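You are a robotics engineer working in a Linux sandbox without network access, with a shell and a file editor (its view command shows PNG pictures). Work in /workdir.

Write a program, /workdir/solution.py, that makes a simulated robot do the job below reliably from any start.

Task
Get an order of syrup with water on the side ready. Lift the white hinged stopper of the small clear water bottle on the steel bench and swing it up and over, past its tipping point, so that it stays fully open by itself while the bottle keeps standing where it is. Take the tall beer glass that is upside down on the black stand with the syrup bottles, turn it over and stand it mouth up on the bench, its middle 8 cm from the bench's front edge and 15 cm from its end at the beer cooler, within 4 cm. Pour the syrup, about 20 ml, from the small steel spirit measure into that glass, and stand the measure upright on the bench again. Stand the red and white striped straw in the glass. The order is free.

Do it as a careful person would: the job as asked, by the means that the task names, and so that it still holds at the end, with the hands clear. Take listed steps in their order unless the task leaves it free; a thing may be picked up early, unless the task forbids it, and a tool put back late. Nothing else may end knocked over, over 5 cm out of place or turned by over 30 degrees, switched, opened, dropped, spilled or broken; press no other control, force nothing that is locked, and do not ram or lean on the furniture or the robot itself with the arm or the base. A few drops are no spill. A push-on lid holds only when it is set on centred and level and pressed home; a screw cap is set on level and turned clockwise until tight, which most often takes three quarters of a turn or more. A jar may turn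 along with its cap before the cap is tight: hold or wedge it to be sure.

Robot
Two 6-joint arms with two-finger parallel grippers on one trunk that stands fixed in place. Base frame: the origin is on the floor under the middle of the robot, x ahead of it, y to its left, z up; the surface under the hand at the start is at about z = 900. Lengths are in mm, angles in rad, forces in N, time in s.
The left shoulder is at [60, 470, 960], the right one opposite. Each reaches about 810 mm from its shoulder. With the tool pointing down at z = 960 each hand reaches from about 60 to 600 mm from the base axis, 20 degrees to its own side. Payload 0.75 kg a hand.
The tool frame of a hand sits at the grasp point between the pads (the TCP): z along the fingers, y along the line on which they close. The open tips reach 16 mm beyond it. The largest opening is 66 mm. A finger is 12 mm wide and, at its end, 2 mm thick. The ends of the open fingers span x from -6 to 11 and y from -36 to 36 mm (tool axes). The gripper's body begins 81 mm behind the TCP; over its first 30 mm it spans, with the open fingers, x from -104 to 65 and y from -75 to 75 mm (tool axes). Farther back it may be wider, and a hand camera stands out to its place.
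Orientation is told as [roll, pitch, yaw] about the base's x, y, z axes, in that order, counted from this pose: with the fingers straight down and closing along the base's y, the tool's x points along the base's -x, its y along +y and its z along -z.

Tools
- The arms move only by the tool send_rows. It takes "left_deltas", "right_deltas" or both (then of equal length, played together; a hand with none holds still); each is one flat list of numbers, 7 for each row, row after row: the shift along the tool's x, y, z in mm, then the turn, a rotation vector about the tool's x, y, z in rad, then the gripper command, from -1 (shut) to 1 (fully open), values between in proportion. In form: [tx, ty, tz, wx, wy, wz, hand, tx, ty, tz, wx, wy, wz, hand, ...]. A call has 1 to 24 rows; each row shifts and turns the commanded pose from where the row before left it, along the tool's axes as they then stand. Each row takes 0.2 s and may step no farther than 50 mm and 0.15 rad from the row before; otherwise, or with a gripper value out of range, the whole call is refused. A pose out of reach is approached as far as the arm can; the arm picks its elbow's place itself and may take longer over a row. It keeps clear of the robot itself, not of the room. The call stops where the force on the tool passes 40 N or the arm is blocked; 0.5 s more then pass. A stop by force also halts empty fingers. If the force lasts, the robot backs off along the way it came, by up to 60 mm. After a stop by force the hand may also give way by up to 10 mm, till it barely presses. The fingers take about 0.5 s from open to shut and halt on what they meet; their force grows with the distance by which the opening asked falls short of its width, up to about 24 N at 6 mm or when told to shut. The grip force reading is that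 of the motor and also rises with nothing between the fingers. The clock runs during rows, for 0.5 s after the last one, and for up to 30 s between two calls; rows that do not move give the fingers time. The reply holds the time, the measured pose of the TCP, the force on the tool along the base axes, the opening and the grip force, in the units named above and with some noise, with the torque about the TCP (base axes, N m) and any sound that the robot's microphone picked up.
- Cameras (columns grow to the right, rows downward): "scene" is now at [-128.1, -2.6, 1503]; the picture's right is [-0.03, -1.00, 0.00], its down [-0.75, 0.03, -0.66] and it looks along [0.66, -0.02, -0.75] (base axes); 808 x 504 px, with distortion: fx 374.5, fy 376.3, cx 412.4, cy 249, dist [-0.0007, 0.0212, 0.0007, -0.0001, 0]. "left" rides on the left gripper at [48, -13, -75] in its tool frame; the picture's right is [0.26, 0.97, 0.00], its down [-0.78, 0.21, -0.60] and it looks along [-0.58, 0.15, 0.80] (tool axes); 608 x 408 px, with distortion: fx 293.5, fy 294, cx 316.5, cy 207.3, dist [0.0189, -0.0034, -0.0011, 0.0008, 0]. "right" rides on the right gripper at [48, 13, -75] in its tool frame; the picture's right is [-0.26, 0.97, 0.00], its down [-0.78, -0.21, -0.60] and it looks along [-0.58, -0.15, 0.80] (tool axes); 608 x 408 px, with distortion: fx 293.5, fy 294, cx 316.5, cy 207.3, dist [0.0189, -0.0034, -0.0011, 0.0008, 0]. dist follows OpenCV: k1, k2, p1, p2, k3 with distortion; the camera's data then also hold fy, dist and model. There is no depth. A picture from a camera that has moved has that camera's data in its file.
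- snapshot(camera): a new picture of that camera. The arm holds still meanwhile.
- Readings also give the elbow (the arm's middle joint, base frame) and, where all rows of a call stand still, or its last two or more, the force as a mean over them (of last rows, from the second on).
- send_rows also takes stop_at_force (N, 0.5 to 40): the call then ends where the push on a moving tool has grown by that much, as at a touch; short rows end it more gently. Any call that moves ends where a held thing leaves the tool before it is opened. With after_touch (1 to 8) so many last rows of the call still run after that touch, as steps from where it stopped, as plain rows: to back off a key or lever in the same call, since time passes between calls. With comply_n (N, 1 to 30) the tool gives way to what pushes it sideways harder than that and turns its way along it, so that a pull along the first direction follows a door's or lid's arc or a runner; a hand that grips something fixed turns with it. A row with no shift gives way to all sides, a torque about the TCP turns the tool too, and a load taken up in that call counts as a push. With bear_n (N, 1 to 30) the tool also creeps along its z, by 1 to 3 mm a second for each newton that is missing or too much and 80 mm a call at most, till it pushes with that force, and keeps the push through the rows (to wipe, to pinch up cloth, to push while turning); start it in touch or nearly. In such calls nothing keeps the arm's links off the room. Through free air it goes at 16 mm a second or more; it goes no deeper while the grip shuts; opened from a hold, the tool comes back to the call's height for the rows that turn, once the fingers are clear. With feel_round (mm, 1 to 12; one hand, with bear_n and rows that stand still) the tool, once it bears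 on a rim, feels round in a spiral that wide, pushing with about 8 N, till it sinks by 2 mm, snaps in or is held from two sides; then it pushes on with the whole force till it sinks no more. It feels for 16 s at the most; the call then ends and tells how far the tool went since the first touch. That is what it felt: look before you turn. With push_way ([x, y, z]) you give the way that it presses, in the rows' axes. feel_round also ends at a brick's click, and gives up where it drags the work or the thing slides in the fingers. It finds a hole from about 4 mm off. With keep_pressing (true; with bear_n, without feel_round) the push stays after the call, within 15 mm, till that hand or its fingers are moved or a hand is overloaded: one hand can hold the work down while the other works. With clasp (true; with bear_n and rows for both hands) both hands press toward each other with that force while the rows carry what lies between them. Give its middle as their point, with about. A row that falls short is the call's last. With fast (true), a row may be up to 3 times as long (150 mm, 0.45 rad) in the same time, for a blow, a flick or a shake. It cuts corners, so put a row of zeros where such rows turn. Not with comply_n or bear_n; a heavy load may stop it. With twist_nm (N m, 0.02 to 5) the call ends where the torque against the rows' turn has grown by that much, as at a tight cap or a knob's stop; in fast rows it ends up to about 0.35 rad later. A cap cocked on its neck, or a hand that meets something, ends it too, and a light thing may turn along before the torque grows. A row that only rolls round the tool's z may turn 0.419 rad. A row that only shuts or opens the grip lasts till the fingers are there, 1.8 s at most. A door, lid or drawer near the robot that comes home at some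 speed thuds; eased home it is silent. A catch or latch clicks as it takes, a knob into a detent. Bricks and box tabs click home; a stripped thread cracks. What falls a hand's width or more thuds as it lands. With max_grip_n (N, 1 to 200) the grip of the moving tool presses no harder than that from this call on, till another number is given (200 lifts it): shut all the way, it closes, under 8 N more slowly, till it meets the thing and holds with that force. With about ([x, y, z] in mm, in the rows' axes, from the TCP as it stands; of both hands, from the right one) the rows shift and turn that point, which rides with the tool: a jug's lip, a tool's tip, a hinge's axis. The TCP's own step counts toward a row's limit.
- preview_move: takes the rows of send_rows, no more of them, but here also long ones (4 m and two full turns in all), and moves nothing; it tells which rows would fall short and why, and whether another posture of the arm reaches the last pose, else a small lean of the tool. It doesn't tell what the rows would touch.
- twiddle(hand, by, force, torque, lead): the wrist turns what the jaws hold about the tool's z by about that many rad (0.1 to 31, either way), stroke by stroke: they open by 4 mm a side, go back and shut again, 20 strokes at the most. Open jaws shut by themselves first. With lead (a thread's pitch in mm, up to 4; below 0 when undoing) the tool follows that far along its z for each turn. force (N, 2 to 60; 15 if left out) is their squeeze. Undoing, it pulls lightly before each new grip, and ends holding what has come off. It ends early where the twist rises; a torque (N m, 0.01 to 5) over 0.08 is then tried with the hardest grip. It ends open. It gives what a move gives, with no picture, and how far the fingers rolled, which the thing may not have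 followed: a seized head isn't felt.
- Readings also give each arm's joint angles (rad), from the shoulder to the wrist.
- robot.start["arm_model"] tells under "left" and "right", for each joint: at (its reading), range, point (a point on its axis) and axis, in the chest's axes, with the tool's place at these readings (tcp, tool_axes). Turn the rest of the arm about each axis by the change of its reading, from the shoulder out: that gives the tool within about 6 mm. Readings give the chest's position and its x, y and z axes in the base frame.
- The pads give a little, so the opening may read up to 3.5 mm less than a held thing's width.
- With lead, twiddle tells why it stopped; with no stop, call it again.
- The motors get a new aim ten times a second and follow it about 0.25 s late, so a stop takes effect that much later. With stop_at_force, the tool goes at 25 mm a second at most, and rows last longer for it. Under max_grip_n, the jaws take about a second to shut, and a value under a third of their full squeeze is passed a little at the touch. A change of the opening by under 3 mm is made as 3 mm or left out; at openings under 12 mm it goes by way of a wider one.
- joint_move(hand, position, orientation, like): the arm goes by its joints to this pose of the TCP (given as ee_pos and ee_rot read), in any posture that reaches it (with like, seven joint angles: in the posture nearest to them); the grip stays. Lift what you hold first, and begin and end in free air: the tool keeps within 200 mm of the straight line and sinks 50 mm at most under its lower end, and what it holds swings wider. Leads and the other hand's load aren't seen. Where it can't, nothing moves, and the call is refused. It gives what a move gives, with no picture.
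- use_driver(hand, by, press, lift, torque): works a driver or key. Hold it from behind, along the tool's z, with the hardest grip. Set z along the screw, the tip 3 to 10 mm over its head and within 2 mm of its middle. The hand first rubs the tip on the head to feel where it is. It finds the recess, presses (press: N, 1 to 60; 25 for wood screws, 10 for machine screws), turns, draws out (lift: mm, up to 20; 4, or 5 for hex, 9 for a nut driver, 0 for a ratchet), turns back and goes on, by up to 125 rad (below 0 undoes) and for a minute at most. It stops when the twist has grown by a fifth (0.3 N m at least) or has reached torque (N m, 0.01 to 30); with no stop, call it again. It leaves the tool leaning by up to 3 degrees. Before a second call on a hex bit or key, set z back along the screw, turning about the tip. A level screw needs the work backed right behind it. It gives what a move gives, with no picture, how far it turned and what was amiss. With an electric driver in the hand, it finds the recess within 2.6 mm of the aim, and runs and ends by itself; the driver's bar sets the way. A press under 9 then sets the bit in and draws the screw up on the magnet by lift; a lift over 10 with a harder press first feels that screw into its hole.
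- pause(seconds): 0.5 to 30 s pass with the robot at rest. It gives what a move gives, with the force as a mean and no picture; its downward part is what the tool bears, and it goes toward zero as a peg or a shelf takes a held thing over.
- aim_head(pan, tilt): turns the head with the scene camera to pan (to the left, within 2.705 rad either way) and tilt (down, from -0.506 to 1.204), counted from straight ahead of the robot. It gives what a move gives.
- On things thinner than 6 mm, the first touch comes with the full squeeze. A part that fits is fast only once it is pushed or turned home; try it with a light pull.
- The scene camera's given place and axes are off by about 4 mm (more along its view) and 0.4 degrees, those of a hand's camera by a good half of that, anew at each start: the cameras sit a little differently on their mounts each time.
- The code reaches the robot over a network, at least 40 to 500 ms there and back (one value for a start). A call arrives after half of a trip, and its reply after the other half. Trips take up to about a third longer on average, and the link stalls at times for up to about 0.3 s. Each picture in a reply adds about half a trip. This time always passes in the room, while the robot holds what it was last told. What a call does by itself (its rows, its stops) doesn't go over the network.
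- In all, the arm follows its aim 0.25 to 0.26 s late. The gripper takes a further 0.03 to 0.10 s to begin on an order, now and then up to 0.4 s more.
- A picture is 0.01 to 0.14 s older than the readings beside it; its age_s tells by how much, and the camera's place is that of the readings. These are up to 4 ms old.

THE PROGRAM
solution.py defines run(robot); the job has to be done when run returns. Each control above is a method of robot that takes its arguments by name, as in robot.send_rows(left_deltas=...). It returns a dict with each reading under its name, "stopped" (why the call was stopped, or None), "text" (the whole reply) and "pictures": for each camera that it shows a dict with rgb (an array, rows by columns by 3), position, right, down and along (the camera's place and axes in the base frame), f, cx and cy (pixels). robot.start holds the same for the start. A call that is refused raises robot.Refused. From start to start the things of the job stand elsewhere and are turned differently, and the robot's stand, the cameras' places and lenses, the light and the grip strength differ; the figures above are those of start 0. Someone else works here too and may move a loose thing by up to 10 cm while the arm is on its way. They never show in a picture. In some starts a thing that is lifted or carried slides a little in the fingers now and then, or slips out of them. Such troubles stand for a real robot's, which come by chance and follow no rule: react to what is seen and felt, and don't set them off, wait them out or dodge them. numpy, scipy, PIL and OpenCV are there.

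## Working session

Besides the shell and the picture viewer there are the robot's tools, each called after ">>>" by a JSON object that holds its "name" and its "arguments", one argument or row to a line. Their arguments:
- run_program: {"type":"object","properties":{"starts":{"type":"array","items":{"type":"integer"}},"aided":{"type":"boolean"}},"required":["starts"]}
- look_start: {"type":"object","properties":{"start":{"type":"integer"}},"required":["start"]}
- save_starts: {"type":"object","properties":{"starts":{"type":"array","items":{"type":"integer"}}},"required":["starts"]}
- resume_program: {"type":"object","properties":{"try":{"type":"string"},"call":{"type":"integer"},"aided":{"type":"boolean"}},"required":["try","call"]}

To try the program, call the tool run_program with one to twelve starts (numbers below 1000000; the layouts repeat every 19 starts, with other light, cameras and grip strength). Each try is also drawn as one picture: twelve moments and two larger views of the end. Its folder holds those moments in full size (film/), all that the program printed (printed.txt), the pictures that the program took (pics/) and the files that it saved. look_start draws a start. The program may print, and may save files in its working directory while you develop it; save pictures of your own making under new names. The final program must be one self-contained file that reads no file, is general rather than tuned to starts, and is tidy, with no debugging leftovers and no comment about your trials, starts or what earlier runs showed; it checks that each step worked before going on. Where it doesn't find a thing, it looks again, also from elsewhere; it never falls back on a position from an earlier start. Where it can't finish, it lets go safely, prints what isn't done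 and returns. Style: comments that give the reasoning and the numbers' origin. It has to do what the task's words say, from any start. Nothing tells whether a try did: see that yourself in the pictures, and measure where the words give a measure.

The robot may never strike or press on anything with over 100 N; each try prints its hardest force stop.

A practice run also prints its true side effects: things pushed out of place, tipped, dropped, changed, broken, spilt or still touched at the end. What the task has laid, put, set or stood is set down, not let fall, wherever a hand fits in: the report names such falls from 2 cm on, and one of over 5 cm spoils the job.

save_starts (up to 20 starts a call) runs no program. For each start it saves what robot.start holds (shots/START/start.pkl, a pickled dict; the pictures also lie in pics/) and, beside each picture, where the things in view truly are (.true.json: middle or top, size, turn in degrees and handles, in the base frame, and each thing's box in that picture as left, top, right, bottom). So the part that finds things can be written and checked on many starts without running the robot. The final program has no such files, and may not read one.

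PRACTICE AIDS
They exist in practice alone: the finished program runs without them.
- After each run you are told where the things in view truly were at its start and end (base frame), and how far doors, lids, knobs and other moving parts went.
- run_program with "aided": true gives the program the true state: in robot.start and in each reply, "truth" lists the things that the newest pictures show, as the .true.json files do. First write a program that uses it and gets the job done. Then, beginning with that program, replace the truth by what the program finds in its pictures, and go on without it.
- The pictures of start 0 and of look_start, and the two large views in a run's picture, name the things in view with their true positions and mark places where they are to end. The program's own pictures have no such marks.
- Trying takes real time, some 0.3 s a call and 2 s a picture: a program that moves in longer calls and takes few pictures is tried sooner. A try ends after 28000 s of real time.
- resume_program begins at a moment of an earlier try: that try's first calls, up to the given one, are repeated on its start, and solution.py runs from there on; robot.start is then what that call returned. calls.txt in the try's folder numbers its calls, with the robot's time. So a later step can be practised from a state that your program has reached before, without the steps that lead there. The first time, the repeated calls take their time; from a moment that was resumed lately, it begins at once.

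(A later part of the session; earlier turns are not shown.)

```bash
cd /workdir/dev; cat ends.py vol.py; python3 ends.py 040; python3 vol.py 040
```

```text
# montage of the last left-hand and scene pictures of each try of a run
import glob,sys,cv2,numpy as np
tiles=[]
for d in sorted(glob.glob(f'/workdir/runs/{sys.argv[1]}_*')):
    L=cv2.imread(sorted(glob.glob(d+'/pics/*_left.png'))[-1]); S=cv2.imread(sorted(glob.glob(d+'/pics/*_scene.png'))[-1])
    a=cv2.resize(cv2.rotate(L[0:260,190:520],cv2.ROTATE_180),(330,260)); b=cv2.resize(S[120:300,310:490],(260,260),interpolation=cv2.INTER_CUBIC)
    t=np.hstack([a,b]); cv2.putText(t,d[-3:],(4,18),0,.6,(0,255,255),2); tiles.append(t)
while len(tiles)%3: tiles.append(0*tiles[0])
cv2.imwrite('/workdir/pics/a.png',np.vstack([np.hstack(tiles[i:i+3]) for i in range(0,len(tiles),3)]))
# pool size from the right hand's last picture (width and height of the dark blob)
import glob,json,sys,cv2,numpy as np
from geo import truth
for d in sorted(glob.glob(f'/workdir/runs/{sys.argv[1]}_*')):
    s=int(d.split('start')[1]); bx,by,_=truth(s%19)['steel work bench']['top']; G=np.array([bx-360+80,by+750-150,920.])
    f=sorted(glob.glob(d+'/pics/*_right.png'))[-1]; c=json.load(open(f[:-3]+'json')); im=cv2.imread(f,0).astype(np.float32)
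    K=4; im=cv2.resize(im,None,fx=K,fy=K,interpolation=cv2.INTER_CUBIC)
    A=np.array([c['right'],c['down'],c['along']]); P=np.array(c['position']); l=A@(G-P); u,v=(l[:2]/l[2]*c['f']+[c['cx'],c['cy']])*K
    x0,y0=int(u-45*K),max(0,int(v-45*K)); sub=im[y0:y0+90*K,x0:x0+90*K]
    dark=cv2.morphologyEx((sub<0.62*np.median(sub)).astype(np.uint8),cv2.MORPH_CLOSE,np.ones((21,21),np.uint8))
    dark=cv2.morphologyEx(dark,cv2.MORPH_OPEN,np.ones((25,25),np.uint8))
    n,lab,st,cen=cv2.connectedComponentsWithStats(dark)
    ok=[i for i in range(1,n) if 20*K<st[i,2]<45*K and 15*K<st[i,3]<45*K]
    if not ok: print(s,'?'); continue
    i=min(ok,key=lambda i:np.linalg.norm(cen[i]-45*K)); ys,xs=np.nonzero(lab==i)
    rays=np.c_[((xs+x0)/K-c['cx'])/c['f'],((ys+y0)/K-c['cy'])/c['f'],np.ones(len(xs))]@A
    m=rays.mean(0); m/=np.linalg.norm(m); side=np.cross(m,[0,0,1]); side/=np.linalg.norm(side); up=np.cross(side,m)
    D=np.linalg.norm(G-P); w=np.ptp(rays@side/(rays@m))*D; e=np.ptp(rays@up/(rays@m))*D; el=np.arcsin((P-G)[2]/D)
    h=(e-w*np.sin(el))/np.cos(el); print(s,'width %.1f depth %.1f -> %.0f ml'%(w,h,np.pi*w*w/4*h/1000))
212 width 39.8 depth 16.2 -> 20 ml
213 width 46.1 depth 17.4 -> 29 ml
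214 width 41.9 depth 14.2 -> 20 ml
215 width 56.1 depth 25.7 -> 64 ml
216 width 40.7 depth 16.4 -> 21 ml
217 width 37.6 depth 18.6 -> 21 ml
218 width 43.8 depth 16.2 -> 24 ml
219 width 43.1 depth 16.6 -> 24 ml
220 width 41.3 depth 18.7 -> 25 ml
221 width 43.7 depth 16.4 -> 25 ml
222 width 42.9 depth 15.8 -> 23 ml
223 width 44.7 depth 14.9 -> 23 ml
```

View /workdir/pics/a.png

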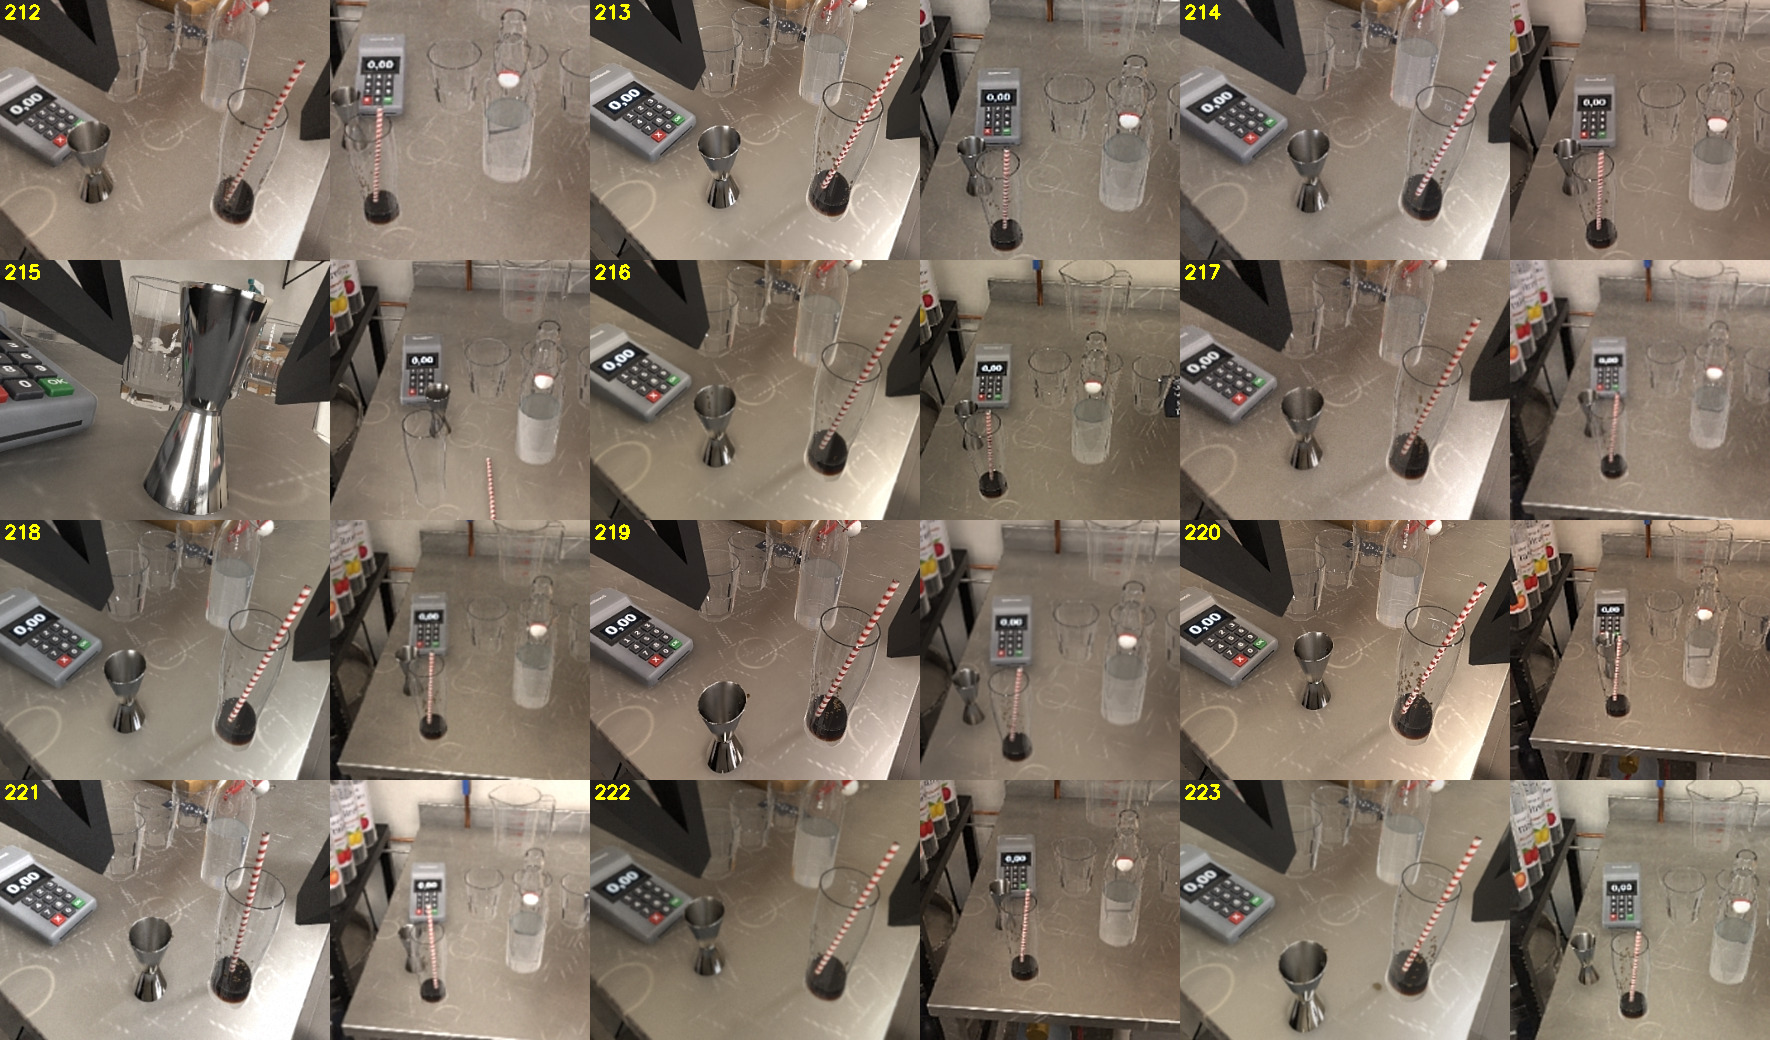

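>>> {"name": "run_program", "arguments": {
  "starts": [215,224,225,226,227,228,229,230,231,232,233,234],
  "aided": false
}}

```text
start 215: the program ran to its end; ended at 548 s after 215 calls; force stops 0; side effects: none; picture: runs/042_start215/film.png
truly, at the start (base frame, mm): swing stopper middle [448.0, -20.0, 1143.0], turned to 0.0 degrees (shut 0.0, open 125.0); tall beer glass middle [538.0, 451.0, 979.0], turned 75.0 degrees; steel work bench top [620.0, -460.0, 900.0], turned -90.0 degrees; spirit measure middle [486.0, 144.0, 944.0], turned 93.0 degrees; paper straw middle [325.0, 38.0, 903.0], turned 8.0 degrees; black steel stand middle [733.0, 620.0, 450.0], turned -90.0 degrees; water flow lever middle [435.0, 563.0, 1274.0], turned to 80.0 degrees (shut 0.0, open 90.0); faceted tumbler middle [396.0, 601.0, 1021.0], turned -80.0 degrees; chilled water tap handle middle [403.0, 598.0, 1339.0], turned to 0.0 degrees (shut 0.0, open 48.0); paper towel middle [419.0, 638.0, 971.0], its own corners [[346.0, 775.0, 973.0], [346.0, 519.0, 947.0], [492.0, 512.0, 950.0], [492.0, 775.0, 974.0]], 96% lying open; drip tray grid middle [419.0, 651.0, 970.0], turned -90.0 degrees; beer tap handle middle [403.0, 683.0, 1345.0], turned to 0.0 degrees (shut 0.0, open 48.0); syrup bottle cap middle [616.0, 431.0, 1206.0], turned -48.0 degrees; peach syrup bottle middle [616.0, 431.0, 1058.0], turned -48.0 degrees; bar spoon middle [535.0, -360.0, 904.0], turned -90.0 degrees; syrup bottle cap middle [701.0, 432.0, 1206.0], turned -28.0 degrees
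truly, at the end (base frame, mm): swing stopper middle [423.0, -20.0, 1088.0], turned to 125.0 degrees (shut 0.0, open 125.0); tall beer glass middle [339.0, 137.0, 979.0], turned -10.0 degrees; spirit measure middle [446.0, 204.0, 944.0], turned 72.0 degrees; paper straw middle [330.0, 131.0, 1010.0], turned 35.0 degrees; black steel stand middle [733.0, 620.0, 450.0], turned -90.0 degrees; small water bottle middle [450.0, -21.0, 1023.0], turned -92.0 degrees; syrup bottle cap middle [616.0, 431.0, 1206.0], turned -48.0 degrees; card reader cancel key middle [555.0, 206.0, 925.0], slid to -0.0 (shut 0.0, open 2.0); card reader zero key middle [557.0, 190.0, 925.0], slid to -0.0 (shut 0.0, open 2.0); card reader seven key middle [571.0, 208.0, 928.0], slid to -0.0 (shut 0.0, open 2.0); chilled water tap handle middle [403.0, 598.0, 1339.0], turned to 0.0 degrees (shut 0.0, open 48.0); card reader enter key middle [559.0, 173.0, 925.0], slid to -0.0 (shut 0.0, open 2.0); card reader eight key middle [573.0, 192.0, 928.0], slid to -0.0 (shut 0.0, open 2.0); peach syrup bottle middle [616.0, 431.0, 1058.0], turned -48.0 degrees; card reader four key middle [587.0, 211.0, 931.0], slid to -0.0 (shut 0.0, open 2.0); faceted tumbler middle [396.0, 601.0, 1021.0], turned -80.0 degrees
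truly, parts that move: swing stopper turns from 0 (shut) to 125 (open) degrees: 0 at the start, 0 to 125 on the way, 125 at the end; water flow lever turns from 0 (shut) to 90 (open) degrees: 80 at the start, 80 to 80 on the way, 80 at the end; chilled water tap handle turns from 0 (shut) to 48 (open) degrees: 0 at the start, 0 to 0 on the way, 0 at the end; beer tap handle turns from 0 (shut) to 48 (open) degrees: 0 at the start, 0 to 0 on the way, 0 at the end; card reader cancel key slides from 0 (shut) to 2 (open) mm: -0 at the start, -0 to -0 on the way, -0 at the end; card reader zero key slides from 0 (shut) to 2 (open) mm: -0 at the start, -0 to -0 on the way, -0 at the end; card reader seven key slides from 0 (shut) to 2 (open) mm: -0 at the start, -0 to -0 on the way, -0 at the end; card reader eight key slides from 0 (shut) to 2 (open) mm: -0 at the start, -0 to -0 on the way, -0 at the end
Breaking off stand_glass: the glass isn't where it was.
The order is ready.

start 224: the program ran to its end; ended at 438 s after 212 calls; force stops 0; side effects: none; picture: runs/042_start224/film.png
truly, at the start (base frame, mm): swing stopper middle [448.0, -20.0, 1143.0], turned to 0.0 degrees (shut 0.0, open 125.0); tall beer glass middle [538.0, 451.0, 979.0], turned 75.0 degrees; steel work bench top [620.0, -460.0, 900.0], turned -90.0 degrees; spirit measure middle [460.0, 72.0, 944.0], turned 145.0 degrees; paper straw middle [297.0, -19.0, 903.0], turned 76.0 degrees; black steel stand middle [733.0, 620.0, 450.0], turned -90.0 degrees; water flow lever middle [435.0, 563.0, 1274.0], turned to 80.0 degrees (shut 0.0, open 90.0); faceted tumbler middle [396.0, 601.0, 1021.0], turned -80.0 degrees; paper towel middle [419.0, 638.0, 971.0],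 its own corners [[346.0, 775.0, 973.0], [346.0, 519.0, 947.0], [492.0, 512.0, 950.0], [492.0, 775.0, 974.0]], 96% lying open; drip tray grid middle [419.0, 651.0, 970.0], turned -90.0 degrees; syrup bottle cap middle [616.0, 431.0, 1206.0], turned -48.0 degrees; peach syrup bottle middle [616.0, 431.0, 1058.0], turned -48.0 degrees; bar spoon middle [535.0, -360.0, 904.0], turned -90.0 degrees; syrup bottle cap middle [701.0, 432.0, 1206.0], turned -28.0 degrees; braided beer hose middle [402.0, 512.0, 768.0]; tongs middle [625.0, -436.0, 915.0], turned -90.0 degrees
truly, at the end (base frame, mm): swing stopper middle [423.0, -21.0, 1088.0], turned to 125.0 degrees (shut 0.0, open 125.0); tall beer glass middle [340.0, 136.0, 979.0], turned -9.0 degrees; spirit measure middle [448.0, 203.0, 944.0], turned 165.0 degrees; paper straw middle [333.0, 128.0, 1010.0], turned 38.0 degrees; black steel stand middle [733.0, 620.0, 450.0], turned -90.0 degrees; small water bottle middle [449.0, -21.0, 1023.0], turned -90.0 degrees; syrup bottle cap middle [616.0, 431.0, 1206.0], turned -48.0 degrees; card reader cancel key middle [555.0, 206.0, 925.0], slid to -0.0 (shut 0.0, open 2.0); card reader zero key middle [557.0, 190.0, 925.0], slid to -0.0 (shut 0.0, open 2.0); card reader seven key middle [571.0, 208.0, 928.0], slid to -0.0 (shut 0.0, open 2.0); card reader enter key middle [559.0, 173.0, 925.0], slid to -0.0 (shut 0.0, open 2.0); card reader eight key middle [573.0, 192.0, 928.0], slid to -0.0 (shut 0.0, open 2.0); chilled water tap handle middle [403.0, 598.0, 1339.0], turned to 0.0 degrees (shut 0.0, open 48.0); card reader four key middle [587.0, 211.0, 931.0], slid to -0.0 (shut 0.0, open 2.0); peach syrup bottle middle [616.0, 431.0, 1058.0], turned -48.0 degrees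; card reader nine key middle [576.0, 176.0, 928.0], slid to -0.0 (shut 0.0, open 2.0)
truly, parts that move: swing stopper turns from 0 (shut) to 125 (open) degrees: 0 at the start, 0 to 125 on the way, 125 at the end; water flow lever turns from 0 (shut) to 90 (open) degrees: 80 at the start, 80 to 80 on the way, 80 at the end; chilled water tap handle turns from 0 (shut) to 48 (open) degrees: 0 at the start, 0 to 0 on the way, 0 at the end; beer tap handle turns from 0 (shut) to 48 (open) degrees: 0 at the start, 0 to 0 on the way, 0 at the end; card reader cancel key slides from 0 (shut) to 2 (open) mm: -0 at the start, -0 to -0 on the way, -0 at the end; card reader zero key slides from 0 (shut) to 2 (open) mm: -0 at the start, -0 to -0 on the way, -0 at the end; card reader enter key slides from 0 (shut) to 2 (open) mm: -0 at the start, -0 to -0 on the way, -0 at the end; card reader seven key slides from 0 (shut) to 2 (open) mm: -0 at the start, -0 to -0 on the way, -0 at the end
The order is ready.

start 225: the program ran to its end; ended at 437 s after 214 calls; force stops 0; side effects: none; picture: runs/042_start225/film.png
truly, at the start (base frame, mm): swing stopper middle [448.0, -20.0, 1143.0], turned to 0.0 degrees (shut 0.0, open 125.0); tall beer glass middle [538.0, 451.0, 979.0], turned 75.0 degrees; steel work bench top [620.0, -460.0, 900.0], turned -90.0 degrees; spirit measure middle [487.0, 111.0, 944.0], turned -135.0 degrees; paper straw middle [297.0, -108.0, 903.0], turned -90.0 degrees; black steel stand middle [733.0, 620.0, 450.0], turned -90.0 degrees; water flow lever middle [435.0, 563.0, 1274.0], turned to 80.0 degrees (shut 0.0, open 90.0); faceted tumbler middle [396.0, 601.0, 1021.0], turned -80.0 degrees; paper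 towel middle [419.0, 638.0, 971.0], its own corners [[346.0, 775.0, 973.0], [346.0, 519.0, 947.0], [492.0, 512.0, 950.0], [492.0, 775.0, 974.0]], 96% lying open; drip tray grid middle [419.0, 651.0, 970.0], turned -90.0 degrees; syrup bottle cap middle [616.0, 431.0, 1206.0], turned -48.0 degrees; peach syrup bottle middle [616.0, 431.0, 1058.0], turned -48.0 degrees; bar spoon middle [535.0, -360.0, 904.0], turned -90.0 degrees; syrup bottle cap middle [701.0, 432.0, 1206.0], turned -28.0 degrees; braided beer hose middle [402.0, 512.0, 768.0]; tongs middle [625.0, -436.0, 915.0], turned -90.0 degrees
truly, at the end (base frame, mm): swing stopper middle [424.0, -21.0, 1088.0], turned to 125.0 degrees (shut 0.0, open 125.0); tall beer glass middle [339.0, 136.0, 979.0], turned -5.0 degrees; spirit measure middle [445.0, 200.0, 944.0], turned -135.0 degrees; paper straw middle [330.0, 130.0, 1010.0], turned -145.0 degrees; black steel stand middle [733.0, 620.0, 450.0], turned -90.0 degrees; small water bottle middle [450.0, -22.0, 1023.0], turned -91.0 degrees; syrup bottle cap middle [616.0, 431.0, 1206.0], turned -48.0 degrees; card reader cancel key middle [555.0, 206.0, 925.0], slid to -0.0 (shut 0.0, open 2.0); card reader zero key middle [557.0, 190.0, 925.0], slid to -0.0 (shut 0.0, open 2.0); card reader seven key middle [571.0, 208.0, 928.0], slid to -0.0 (shut 0.0, open 2.0); card reader enter key middle [559.0, 173.0, 925.0], slid to -0.0 (shut 0.0, open 2.0); card reader eight key middle [573.0, 192.0, 928.0], slid to -0.0 (shut 0.0, open 2.0); chilled water tap handle middle [403.0, 598.0, 1339.0], turned to 0.0 degrees (shut 0.0, open 48.0); peach syrup bottle middle [616.0, 431.0, 1058.0], turned -48.0 degrees; card reader four key middle [587.0, 211.0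, 931.0], slid to -0.0 (shut 0.0, open 2.0); card reader nine key middle [576.0, 176.0, 928.0], slid to -0.0 (shut 0.0, open 2.0)
truly, parts that move: swing stopper turns from 0 (shut) to 125 (open) degrees: 0 at the start, 0 to 125 on the way, 125 at the end; water flow lever turns from 0 (shut) to 90 (open) degrees: 80 at the start, 80 to 80 on the way, 80 at the end; chilled water tap handle turns from 0 (shut) to 48 (open) degrees: 0 at the start, 0 to 0 on the way, 0 at the end; beer tap handle turns from 0 (shut) to 48 (open) degrees: 0 at the start, 0 to 0 on the way, 0 at the end; card reader cancel key slides from 0 (shut) to 2 (open) mm: -0 at the start, -0 to -0 on the way, -0 at the end; card reader zero key slides from 0 (shut) to 2 (open) mm: -0 at the start, -0 to -0 on the way, -0 at the end; card reader enter key slides from 0 (shut) to 2 (open) mm: -0 at the start, -0 to -0 on the way, -0 at the end; card reader seven key slides from 0 (shut) to 2 (open) mm: -0 at the start, -0 to -0 on the way, -0 at the end
The order is ready.

start 226: the program ran to its end; ended at 487 s after 219 calls; force stops 0; side effects: none; picture: runs/042_start226/film.png
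truly, at the start (base frame, mm): swing stopper middle [448.0, -20.0, 1143.0], turned to 0.0 degrees (shut 0.0, open 125.0); tall beer glass middle [538.0, 451.0, 979.0], turned 75.0 degrees; steel work bench top [620.0, -460.0, 900.0], turned -90.0 degrees; spirit measure middle [429.0, 73.0, 944.0], turned -54.0 degrees; paper straw middle [335.0, -141.0, 903.0], turned -7.0 degrees; black steel stand middle [733.0, 620.0, 450.0], turned -90.0 degrees; water flow lever middle [435.0, 563.0, 1274.0], turned to 80.0 degrees (shut 0.0, open 90.0); faceted tumbler middle [396.0, 601.0, 1021.0], turned -80.0 degrees; paper towel middle [419.0, 638.0, 971.0], its own corners [[346.0, 775.0, 973.0], [346.0, 519.0, 947.0], [492.0, 512.0, 950.0], [492.0, 775.0, 974.0]], 96% lying open; drip tray grid middle [419.0, 651.0, 970.0], turned -90.0 degrees; syrup bottle cap middle [616.0, 431.0, 1206.0], turned -48.0 degrees; peach syrup bottle middle [616.0, 431.0, 1058.0], turned -48.0 degrees; bar spoon middle [535.0, -360.0, 904.0], turned -90.0 degrees; syrup bottle cap middle [701.0, 432.0, 1206.0], turned -28.0 degrees; braided beer hose middle [402.0, 512.0, 768.0]; tongs middle [625.0, -436.0, 915.0], turned -90.0 degrees
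truly, at the end (base frame, mm): swing stopper middle [423.0, -21.0, 1088.0], turned to 125.0 degrees (shut 0.0, open 125.0); tall beer glass middle [338.0, 137.0, 979.0], turned -9.0 degrees; spirit measure middle [447.0, 199.0, 944.0], turned -55.0 degrees; paper straw middle [332.0, 131.0, 1009.0], turned -150.0 degrees; black steel stand middle [733.0, 620.0, 450.0], turned -90.0 degrees; small water bottle middle [450.0, -21.0, 1023.0], turned -91.0 degrees; syrup bottle cap middle [616.0, 431.0, 1206.0], turned -48.0 degrees; card reader cancel key middle [555.0, 206.0, 925.0], slid to -0.0 (shut 0.0, open 2.0); card reader zero key middle [557.0, 190.0, 925.0], slid to -0.0 (shut 0.0, open 2.0); card reader seven key middle [571.0, 208.0, 928.0], slid to -0.0 (shut 0.0, open 2.0); card reader enter key middle [559.0, 173.0, 925.0], slid to -0.0 (shut 0.0, open 2.0); chilled water tap handle middle [403.0, 598.0, 1339.0], turned to 0.0 degrees (shut 0.0, open 48.0); card reader eight key middle [573.0, 192.0, 928.0], slid to -0.0 (shut 0.0, open 2.0); peach syrup bottle middle [616.0, 431.0, 1058.0], turned -48.0 degrees; card reader four key middle [587.0, 211.0, 931.0], slid to -0.0 (shut 0.0, open 2.0); faceted tumbler middle [396.0, 601.0, 1021.0], turned -80.0 degrees
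truly, parts that move: swing stopper turns from 0 (shut) to 125 (open) degrees: 0 at the start, 0 to 125 on the way, 125 at the end; water flow lever turns from 0 (shut) to 90 (open) degrees: 80 at the start, 80 to 80 on the way, 80 at the end; chilled water tap handle turns from 0 (shut) to 48 (open) degrees: 0 at the start, 0 to 0 on the way, 0 at the end; beer tap handle turns from 0 (shut) to 48 (open) degrees: 0 at the start, 0 to 0 on the way, 0 at the end; card reader cancel key slides from 0 (shut) to 2 (open) mm: -0 at the start, -0 to -0 on the way, -0 at the end; card reader zero key slides from 0 (shut) to 2 (open) mm: -0 at the start, -0 to -0 on the way, -0 at the end; card reader enter key slides from 0 (shut) to 2 (open) mm: -0 at the start, -0 to -0 on the way, -0 at the end; card reader seven key slides from 0 (shut) to 2 (open) mm: -0 at the start, -0 to -0 on the way, -0 at the end
Breaking off stand_straw: the straw isn't where it was.
The order is ready.

start 227: the program ran to its end; ended at 414 s after 188 calls; force stops 0; side effects: none; picture: runs/042_start227/film.png
truly, at the start (base frame, mm): swing stopper middle [548.0, -20.0, 1143.0], turned to 0.0 degrees (shut 0.0, open 125.0); tall beer glass middle [638.0, 451.0, 979.0], turned 75.0 degrees; steel work bench top [720.0, -460.0, 900.0], turned -90.0 degrees; spirit measure middle [592.0, 154.0, 944.0], turned -38.0 degrees; paper straw middle [420.0, -104.0, 903.0], turned 174.0 degrees; black steel stand middle [834.0, 620.0, 450.0], turned -90.0 degrees; faceted tumbler middle [496.0, 601.0, 1021.0], turned -80.0 degrees; water flow lever middle [535.0, 563.0, 1274.0], turned to 80.0 degrees (shut 0.0, open 90.0); chilled water tap handle middle [503.0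, 598.0, 1339.0], turned to 0.0 degrees (shut 0.0, open 48.0); paper towel middle [519.0, 638.0, 971.0], its own corners [[446.0, 775.0, 973.0], [446.0, 519.0, 947.0], [592.0, 512.0, 950.0], [592.0, 775.0, 974.0]], 96% lying open; drip tray grid middle [519.0, 651.0, 970.0], turned -90.0 degrees; beer tap handle middle [503.0, 683.0, 1345.0], turned to 0.0 degrees (shut 0.0, open 48.0); syrup bottle cap middle [716.0, 431.0, 1206.0], turned -48.0 degrees; bar spoon middle [635.0, -360.0, 904.0], turned -90.0 degrees; peach syrup bottle middle [716.0, 431.0, 1058.0], turned -48.0 degrees; braided beer hose middle [502.0, 512.0, 768.0]
truly, at the end (base frame, mm): swing stopper middle [526.0, -14.0, 1088.0], turned to 125.0 degrees (shut 0.0, open 125.0); tall beer glass middle [441.0, 139.0, 979.0], turned 5.0 degrees; spirit measure middle [548.0, 201.0, 944.0], turned -48.0 degrees; paper straw middle [435.0, 129.0, 1010.0], turned -112.0 degrees; black steel stand middle [834.0, 620.0, 450.0], turned -90.0 degrees; small water bottle middle [552.0, -18.0, 1023.0], turned -99.0 degrees; syrup bottle cap middle [716.0, 431.0, 1206.0], turned -48.0 degrees; card reader cancel key middle [655.0, 206.0, 925.0], slid to -0.0 (shut 0.0, open 2.0); card reader zero key middle [657.0, 190.0, 925.0], slid to -0.0 (shut 0.0, open 2.0); card reader seven key middle [671.0, 208.0, 928.0], slid to -0.0 (shut 0.0, open 2.0); card reader enter key middle [659.0, 173.0, 925.0], slid to -0.0 (shut 0.0, open 2.0); chilled water tap handle middle [503.0, 598.0, 1339.0], turned to 0.0 degrees (shut 0.0, open 48.0); card reader eight key middle [673.0, 192.0, 928.0], slid to -0.0 (shut 0.0, open 2.0); peach syrup bottle middle [716.0, 431.0, 1058.0], turned -48.0 degrees; card reader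 four key middle [687.0, 211.0, 931.0], slid to -0.0 (shut 0.0, open 2.0); faceted tumbler middle [496.0, 601.0, 1021.0], turned -80.0 degrees
truly, parts that move: swing stopper turns from 0 (shut) to 125 (open) degrees: 0 at the start, 0 to 125 on the way, 125 at the end; water flow lever turns from 0 (shut) to 90 (open) degrees: 80 at the start, 80 to 80 on the way, 80 at the end; chilled water tap handle turns from 0 (shut) to 48 (open) degrees: 0 at the start, 0 to 0 on the way, 0 at the end; beer tap handle turns from 0 (shut) to 48 (open) degrees: 0 at the start, 0 to 0 on the way, 0 at the end; card reader cancel key slides from 0 (shut) to 2 (open) mm: -0 at the start, -0 to -0 on the way, -0 at the end; card reader zero key slides from 0 (shut) to 2 (open) mm: -0 at the start, -0 to -0 on the way, -0 at the end; card reader enter key slides from 0 (shut) to 2 (open) mm: -0 at the start, -0 to -0 on the way, -0 at the end; card reader seven key slides from 0 (shut) to 2 (open) mm: -0 at the start, -0 to -0 on the way, -0 at the end
The order is ready.

start 228: the program ran to its end; ended at 514 s after 212 calls; force stops 0; side effects: none; picture: runs/042_start228/film.png
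truly, at the start (base frame, mm): swing stopper middle [448.0, -70.0, 1143.0], turned to 0.0 degrees (shut 0.0, open 125.0); tall beer glass middle [538.0, 401.0, 979.0], turned 75.0 degrees; steel work bench top [620.0, -510.0, 900.0], turned -90.0 degrees; spirit measure middle [501.0, 23.0, 944.0], turned -48.0 degrees; paper straw middle [313.0, -32.0, 903.0], turned -31.0 degrees; black steel stand middle [733.0, 570.0, 450.0], turned -90.0 degrees; water flow lever middle [435.0, 513.0, 1274.0], turned to 80.0 degrees (shut 0.0, open 90.0); faceted tumbler middle [396.0, 551.0, 1021.0], turned -80.0 degrees; chilled water tap handle middle [403.0, 548.0, 1339.0], turned to 0.0 degrees (shut 0.0, open 48.0); paper towel middle [419.0, 588.0, 971.0], its own corners [[346.0, 725.0, 973.0], [346.0, 469.0, 947.0], [492.0, 462.0, 950.0], [492.0, 725.0, 974.0]], 96% lying open; drip tray grid middle [419.0, 601.0, 970.0], turned -90.0 degrees; syrup bottle cap middle [616.0, 381.0, 1206.0], turned -48.0 degrees; bar spoon middle [535.0, -410.0, 904.0], turned -90.0 degrees; peach syrup bottle middle [616.0, 381.0, 1058.0], turned -48.0 degrees; braided beer hose middle [402.0, 462.0, 768.0]; tongs middle [625.0, -486.0, 915.0], turned -90.0 degrees
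truly, at the end (base frame, mm): swing stopper middle [424.0, -72.0, 1088.0], turned to 125.0 degrees (shut 0.0, open 125.0); tall beer glass middle [349.0, 96.0, 979.0], turned -15.0 degrees; spirit measure middle [441.0, 153.0, 944.0], turned -40.0 degrees; paper straw middle [340.0, 90.0, 1010.0], turned 38.0 degrees; black steel stand middle [733.0, 570.0, 450.0], turned -90.0 degrees; small water bottle middle [451.0, -72.0, 1023.0], turned -90.0 degrees; syrup bottle cap middle [616.0, 381.0, 1206.0], turned -48.0 degrees; card reader cancel key middle [555.0, 156.0, 925.0], slid to -0.0 (shut 0.0, open 2.0); card reader zero key middle [557.0, 140.0, 925.0], slid to -0.0 (shut 0.0, open 2.0); card reader seven key middle [571.0, 158.0, 928.0], slid to -0.0 (shut 0.0, open 2.0); card reader enter key middle [559.0, 123.0, 925.0], slid to -0.0 (shut 0.0, open 2.0); chilled water tap handle middle [403.0, 548.0, 1339.0], turned to 0.0 degrees (shut 0.0, open 48.0); card reader eight key middle [573.0, 142.0, 928.0], slid to -0.0 (shut 0.0, open 2.0); card reader four key middle [587.0, 161.0, 931.0], slid to -0.0 (shut 0.0, open 2.0); peach syrup bottle middle [616.0, 381.0, 1058.0], turned -48.0 degrees; faceted tumbler middle [396.0, 551.0, 1021.0], turned -80.0 degrees
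truly, parts that move: swing stopper turns from 0 (shut) to 125 (open) degrees: 0 at the start, 0 to 125 on the way, 125 at the end; water flow lever turns from 0 (shut) to 90 (open) degrees: 80 at the start, 80 to 80 on the way, 80 at the end; chilled water tap handle turns from 0 (shut) to 48 (open) degrees: 0 at the start, 0 to 0 on the way, 0 at the end; card reader cancel key slides from 0 (shut) to 2 (open) mm: -0 at the start, -0 to -0 on the way, -0 at the end; card reader zero key slides from 0 (shut) to 2 (open) mm: -0 at the start, -0 to -0 on the way, -0 at the end; card reader enter key slides from 0 (shut) to 2 (open) mm: -0 at the start, -0 to -0 on the way, -0 at the end; top drawer slides from 0 (shut) to 475 (open) mm: 0 at the start, 0 to 0 on the way, 0 at the end; card reader seven key slides from 0 (shut) to 2 (open) mm: -0 at the start, -0 to -0 on the way, -0 at the end
The order is ready.

start 229: the program ran to its end; ended at 435 s after 194 calls; force stops 0; side effects: none; picture: runs/042_start229/film.png
truly, at the start (base frame, mm): swing stopper middle [448.0, -20.0, 1143.0], turned to 0.0 degrees (shut 0.0, open 125.0); tall beer glass middle [538.0, 451.0, 979.0], turned 75.0 degrees; steel work bench top [620.0, -460.0, 900.0], turned -90.0 degrees; spirit measure middle [461.0, 195.0, 944.0], turned 128.0 degrees; paper straw middle [378.0, -102.0, 903.0], turned 169.0 degrees; black steel stand middle [733.0, 620.0, 450.0], turned -90.0 degrees; water flow lever middle [435.0, 563.0, 1274.0], turned to 80.0 degrees (shut 0.0, open 90.0); faceted tumbler middle [396.0, 601.0, 1021.0], turned -80.0 degrees; chilled water tap handle middle [403.0, 598.0, 1339.0], turned to 0.0 degrees (shut 0.0, open 48.0); paper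 towel middle [419.0, 638.0, 971.0], its own corners [[346.0, 775.0, 973.0], [346.0, 519.0, 947.0], [492.0, 512.0, 950.0], [492.0, 775.0, 974.0]], 96% lying open; drip tray grid middle [419.0, 651.0, 970.0], turned -90.0 degrees; beer tap handle middle [403.0, 683.0, 1345.0], turned to 0.0 degrees (shut 0.0, open 48.0); syrup bottle cap middle [616.0, 431.0, 1206.0], turned -48.0 degrees; peach syrup bottle middle [616.0, 431.0, 1058.0], turned -48.0 degrees; bar spoon middle [535.0, -360.0, 904.0], turned -90.0 degrees; syrup bottle cap middle [701.0, 432.0, 1206.0], turned -28.0 degrees
truly, at the end (base frame, mm): swing stopper middle [423.0, -20.0, 1088.0], turned to 125.0 degrees (shut 0.0, open 125.0); tall beer glass middle [342.0, 139.0, 979.0], turned -5.0 degrees; spirit measure middle [412.0, 227.0, 944.0], turned 135.0 degrees; paper straw middle [334.0, 132.0, 1010.0], turned -145.0 degrees; black steel stand middle [733.0, 620.0, 450.0], turned -90.0 degrees; small water bottle middle [450.0, -20.0, 1023.0], turned -91.0 degrees; syrup bottle cap middle [616.0, 431.0, 1206.0], turned -48.0 degrees; card reader cancel key middle [555.0, 206.0, 925.0], slid to -0.0 (shut 0.0, open 2.0); card reader zero key middle [557.0, 190.0, 925.0], slid to -0.0 (shut 0.0, open 2.0); card reader seven key middle [571.0, 208.0, 928.0], slid to -0.0 (shut 0.0, open 2.0); card reader enter key middle [559.0, 173.0, 925.0], slid to -0.0 (shut 0.0, open 2.0); chilled water tap handle middle [403.0, 598.0, 1339.0], turned to 0.0 degrees (shut 0.0, open 48.0); card reader eight key middle [573.0, 192.0, 928.0], slid to -0.0 (shut 0.0, open 2.0); peach syrup bottle middle [616.0, 431.0, 1058.0], turned -48.0 degrees; card reader four key middle [587.0, 211.0, 931.0], slid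 to -0.0 (shut 0.0, open 2.0); card reader nine key middle [576.0, 176.0, 928.0], slid to -0.0 (shut 0.0, open 2.0)
truly, parts that move: swing stopper turns from 0 (shut) to 125 (open) degrees: 0 at the start, 0 to 125 on the way, 125 at the end; water flow lever turns from 0 (shut) to 90 (open) degrees: 80 at the start, 80 to 80 on the way, 80 at the end; chilled water tap handle turns from 0 (shut) to 48 (open) degrees: 0 at the start, 0 to 0 on the way, 0 at the end; beer tap handle turns from 0 (shut) to 48 (open) degrees: 0 at the start, 0 to 0 on the way, 0 at the end; card reader zero key slides from 0 (shut) to 2 (open) mm: -0 at the start, -0 to -0 on the way, -0 at the end; card reader enter key slides from 0 (shut) to 2 (open) mm: -0 at the start, -0 to -0 on the way, -0 at the end; card reader seven key slides from 0 (shut) to 2 (open) mm: -0 at the start, -0 to -0 on the way, -0 at the end; card reader eight key slides from 0 (shut) to 2 (open) mm: -0 at the start, -0 to -0 on the way, -0 at the end
The order is ready.

start 230: the program ran to its end; ended at 456 s after 186 calls; force stops 0; side effects: none; picture: runs/042_start230/film.png
truly, at the start (base frame, mm): swing stopper middle [448.0, 30.0, 1143.0], turned to 0.0 degrees (shut 0.0, open 125.0); tall beer glass middle [538.0, 501.0, 979.0], turned 75.0 degrees; steel work bench top [620.0, -410.0, 900.0], turned -90.0 degrees; spirit measure middle [441.0, 231.0, 944.0], turned 62.0 degrees; paper straw middle [279.0, -98.0, 903.0], turned 102.0 degrees; black steel stand middle [733.0, 670.0, 450.0], turned -90.0 degrees; faceted tumbler middle [396.0, 651.0, 1021.0], turned -80.0 degrees; paper towel middle [419.0, 688.0, 971.0], its own corners [[346.0, 825.0, 973.0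], [346.0, 569.0, 947.0], [492.0, 562.0, 950.0], [492.0, 825.0, 974.0]], 96% lying open; syrup bottle cap middle [616.0, 481.0, 1206.0], turned -48.0 degrees; drip tray grid middle [419.0, 701.0, 970.0], turned -90.0 degrees; peach syrup bottle middle [616.0, 481.0, 1058.0], turned -48.0 degrees; bar spoon middle [535.0, -310.0, 904.0], turned -90.0 degrees; syrup bottle cap middle [701.0, 482.0, 1206.0], turned -28.0 degrees; card reader cancel key middle [555.0, 256.0, 925.0], slid to -0.0 (shut 0.0, open 2.0); card reader seven key middle [571.0, 258.0, 928.0], slid to -0.0 (shut 0.0, open 2.0); card reader zero key middle [557.0, 240.0, 925.0], slid to -0.0 (shut 0.0, open 2.0)
truly, at the end (base frame, mm): swing stopper middle [423.0, 30.0, 1089.0], turned to 122.9 degrees (shut 0.0, open 125.0); tall beer glass middle [341.0, 187.0, 979.0], turned -4.0 degrees; spirit measure middle [443.0, 233.0, 944.0], turned 65.0 degrees; paper straw middle [333.0, 183.0, 1010.0], turned -146.0 degrees; black steel stand middle [733.0, 670.0, 450.0], turned -90.0 degrees; small water bottle middle [451.0, 29.0, 1023.0], turned -91.0 degrees; syrup bottle cap middle [616.0, 481.0, 1206.0], turned -48.0 degrees; card reader cancel key middle [555.0, 256.0, 925.0], slid to -0.0 (shut 0.0, open 2.0); card reader zero key middle [557.0, 240.0, 925.0], slid to -0.0 (shut 0.0, open 2.0); card reader seven key middle [571.0, 258.0, 928.0], slid to -0.0 (shut 0.0, open 2.0); card reader enter key middle [559.0, 223.0, 925.0], slid to -0.0 (shut 0.0, open 2.0); card reader eight key middle [573.0, 242.0, 928.0], slid to -0.0 (shut 0.0, open 2.0); chilled water tap handle middle [403.0, 648.0, 1339.0], turned to 0.0 degrees (shut 0.0, open 48.0); card reader four key middle [587.0,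 261.0, 931.0], slid to -0.0 (shut 0.0, open 2.0); peach syrup bottle middle [616.0, 481.0, 1058.0], turned -48.0 degrees; card reader nine key middle [576.0, 226.0, 928.0], slid to -0.0 (shut 0.0, open 2.0)
truly, parts that move: swing stopper turns from 0 (shut) to 125 (open) degrees: 0 at the start, 0 to 125 on the way, 122.9 at the end; card reader cancel key slides from 0 (shut) to 2 (open) mm: -0 at the start, -0 to -0 on the way, -0 at the end; card reader seven key slides from 0 (shut) to 2 (open) mm: -0 at the start, -0 to -0 on the way, -0 at the end; card reader zero key slides from 0 (shut) to 2 (open) mm: -0 at the start, -0 to -0 on the way, -0 at the end; card reader enter key slides from 0 (shut) to 2 (open) mm: -0 at the start, -0 to -0 on the way, -0 at the end; card reader eight key slides from 0 (shut) to 2 (open) mm: -0 at the start, -0 to -0 on the way, -0 at the end; kitchen scale tare button slides from 0 (shut) to 2 (open) mm: -0 at the start, -0 to -0 on the way, -0 at the end; card reader four key slides from 0 (shut) to 2 (open) mm: -0 at the start, -0 to -0 on the way, -0 at the end
The order is ready.

start 231: the program ran to its end; ended at 408 s after 182 calls; force stops 0; side effects: none; picture: runs/042_start231/film.png
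truly, at the start (base frame, mm): swing stopper middle [498.0, 30.0, 1143.0], turned to 0.0 degrees (shut 0.0, open 125.0); tall beer glass middle [588.0, 501.0, 979.0], turned 75.0 degrees; steel work bench top [670.0, -410.0, 900.0], turned -90.0 degrees; spirit measure middle [535.0, 261.0, 944.0], turned -91.0 degrees; paper straw middle [431.0, -44.0, 903.0], turned -7.0 degrees; black steel stand middle [784.0, 670.0, 450.0], turned -90.0 degrees; water flow lever middle [485.0, 613.0, 1274.0], turned to 80.0 degrees (shut 0.0, open 90.0); faceted tumbler middle [446.0, 651.0, 1021.0], turned -80.0 degrees; chilled water tap handle middle [453.0, 648.0, 1339.0], turned to 0.0 degrees (shut 0.0, open 48.0); paper towel middle [469.0, 688.0, 971.0], its own corners [[396.0, 825.0, 973.0], [396.0, 569.0, 947.0], [542.0, 562.0, 950.0], [542.0, 825.0, 974.0]], 96% lying open; drip tray grid middle [469.0, 701.0, 970.0], turned -90.0 degrees; beer tap handle middle [453.0, 733.0, 1345.0], turned to 0.0 degrees (shut 0.0, open 48.0); syrup bottle cap middle [666.0, 481.0, 1206.0], turned -48.0 degrees; peach syrup bottle middle [666.0, 481.0, 1058.0], turned -48.0 degrees; bar spoon middle [585.0, -310.0, 904.0], turned -90.0 degrees; braided beer hose middle [452.0, 562.0, 768.0]
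truly, at the end (base frame, mm): swing stopper middle [472.0, 37.0, 1089.0], turned to 122.6 degrees (shut 0.0, open 125.0); tall beer glass middle [390.0, 188.0, 979.0], turned -9.0 degrees; spirit measure middle [495.0, 252.0, 944.0], turned -89.0 degrees; paper straw middle [384.0, 180.0, 1010.0], turned 50.0 degrees; black steel stand middle [784.0, 670.0, 450.0], turned -90.0 degrees; small water bottle middle [499.0, 32.0, 1023.0], turned -101.0 degrees; syrup bottle cap middle [666.0, 481.0, 1206.0], turned -48.0 degrees; card reader cancel key middle [605.0, 256.0, 925.0], slid to -0.0 (shut 0.0, open 2.0); card reader zero key middle [607.0, 240.0, 925.0], slid to -0.0 (shut 0.0, open 2.0); card reader seven key middle [621.0, 258.0, 928.0], slid to -0.0 (shut 0.0, open 2.0); card reader enter key middle [609.0, 223.0, 925.0], slid to -0.0 (shut 0.0, open 2.0); chilled water tap handle middle [453.0, 648.0, 1339.0], turned to 0.0 degrees (shut 0.0, open 48.0); card reader eight key middle [623.0, 242.0, 928.0], slid to -0.0 (shut 0.0, open 2.0); peach syrup bottle middle [666.0, 481.0, 1058.0], turned -48.0 degrees; card reader four key middle [637.0, 261.0, 931.0], slid to -0.0 (shut 0.0, open 2.0); faceted tumbler middle [446.0, 651.0, 1021.0], turned -80.0 degrees
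truly, parts that move: swing stopper turns from 0 (shut) to 125 (open) degrees: 0 at the start, 0 to 125 on the way, 122.6 at the end; water flow lever turns from 0 (shut) to 90 (open) degrees: 80 at the start, 80 to 80 on the way, 80 at the end; chilled water tap handle turns from 0 (shut) to 48 (open) degrees: 0 at the start, 0 to 0 on the way, 0 at the end; beer tap handle turns from 0 (shut) to 48 (open) degrees: 0 at the start, 0 to 0 on the way, 0 at the end; card reader cancel key slides from 0 (shut) to 2 (open) mm: -0 at the start, -0 to -0 on the way, -0 at the end; card reader zero key slides from 0 (shut) to 2 (open) mm: -0 at the start, -0 to -0 on the way, -0 at the end; card reader enter key slides from 0 (shut) to 2 (open) mm: -0 at the start, -0 to -0 on the way, -0 at the end; card reader seven key slides from 0 (shut) to 2 (open) mm: -0 at the start, -0 to -0 on the way, -0 at the end
The order is ready.

start 232: the program ran to its end; ended at 394 s after 182 calls; force stops 0; side effects: none; picture: runs/042_start232/film.png
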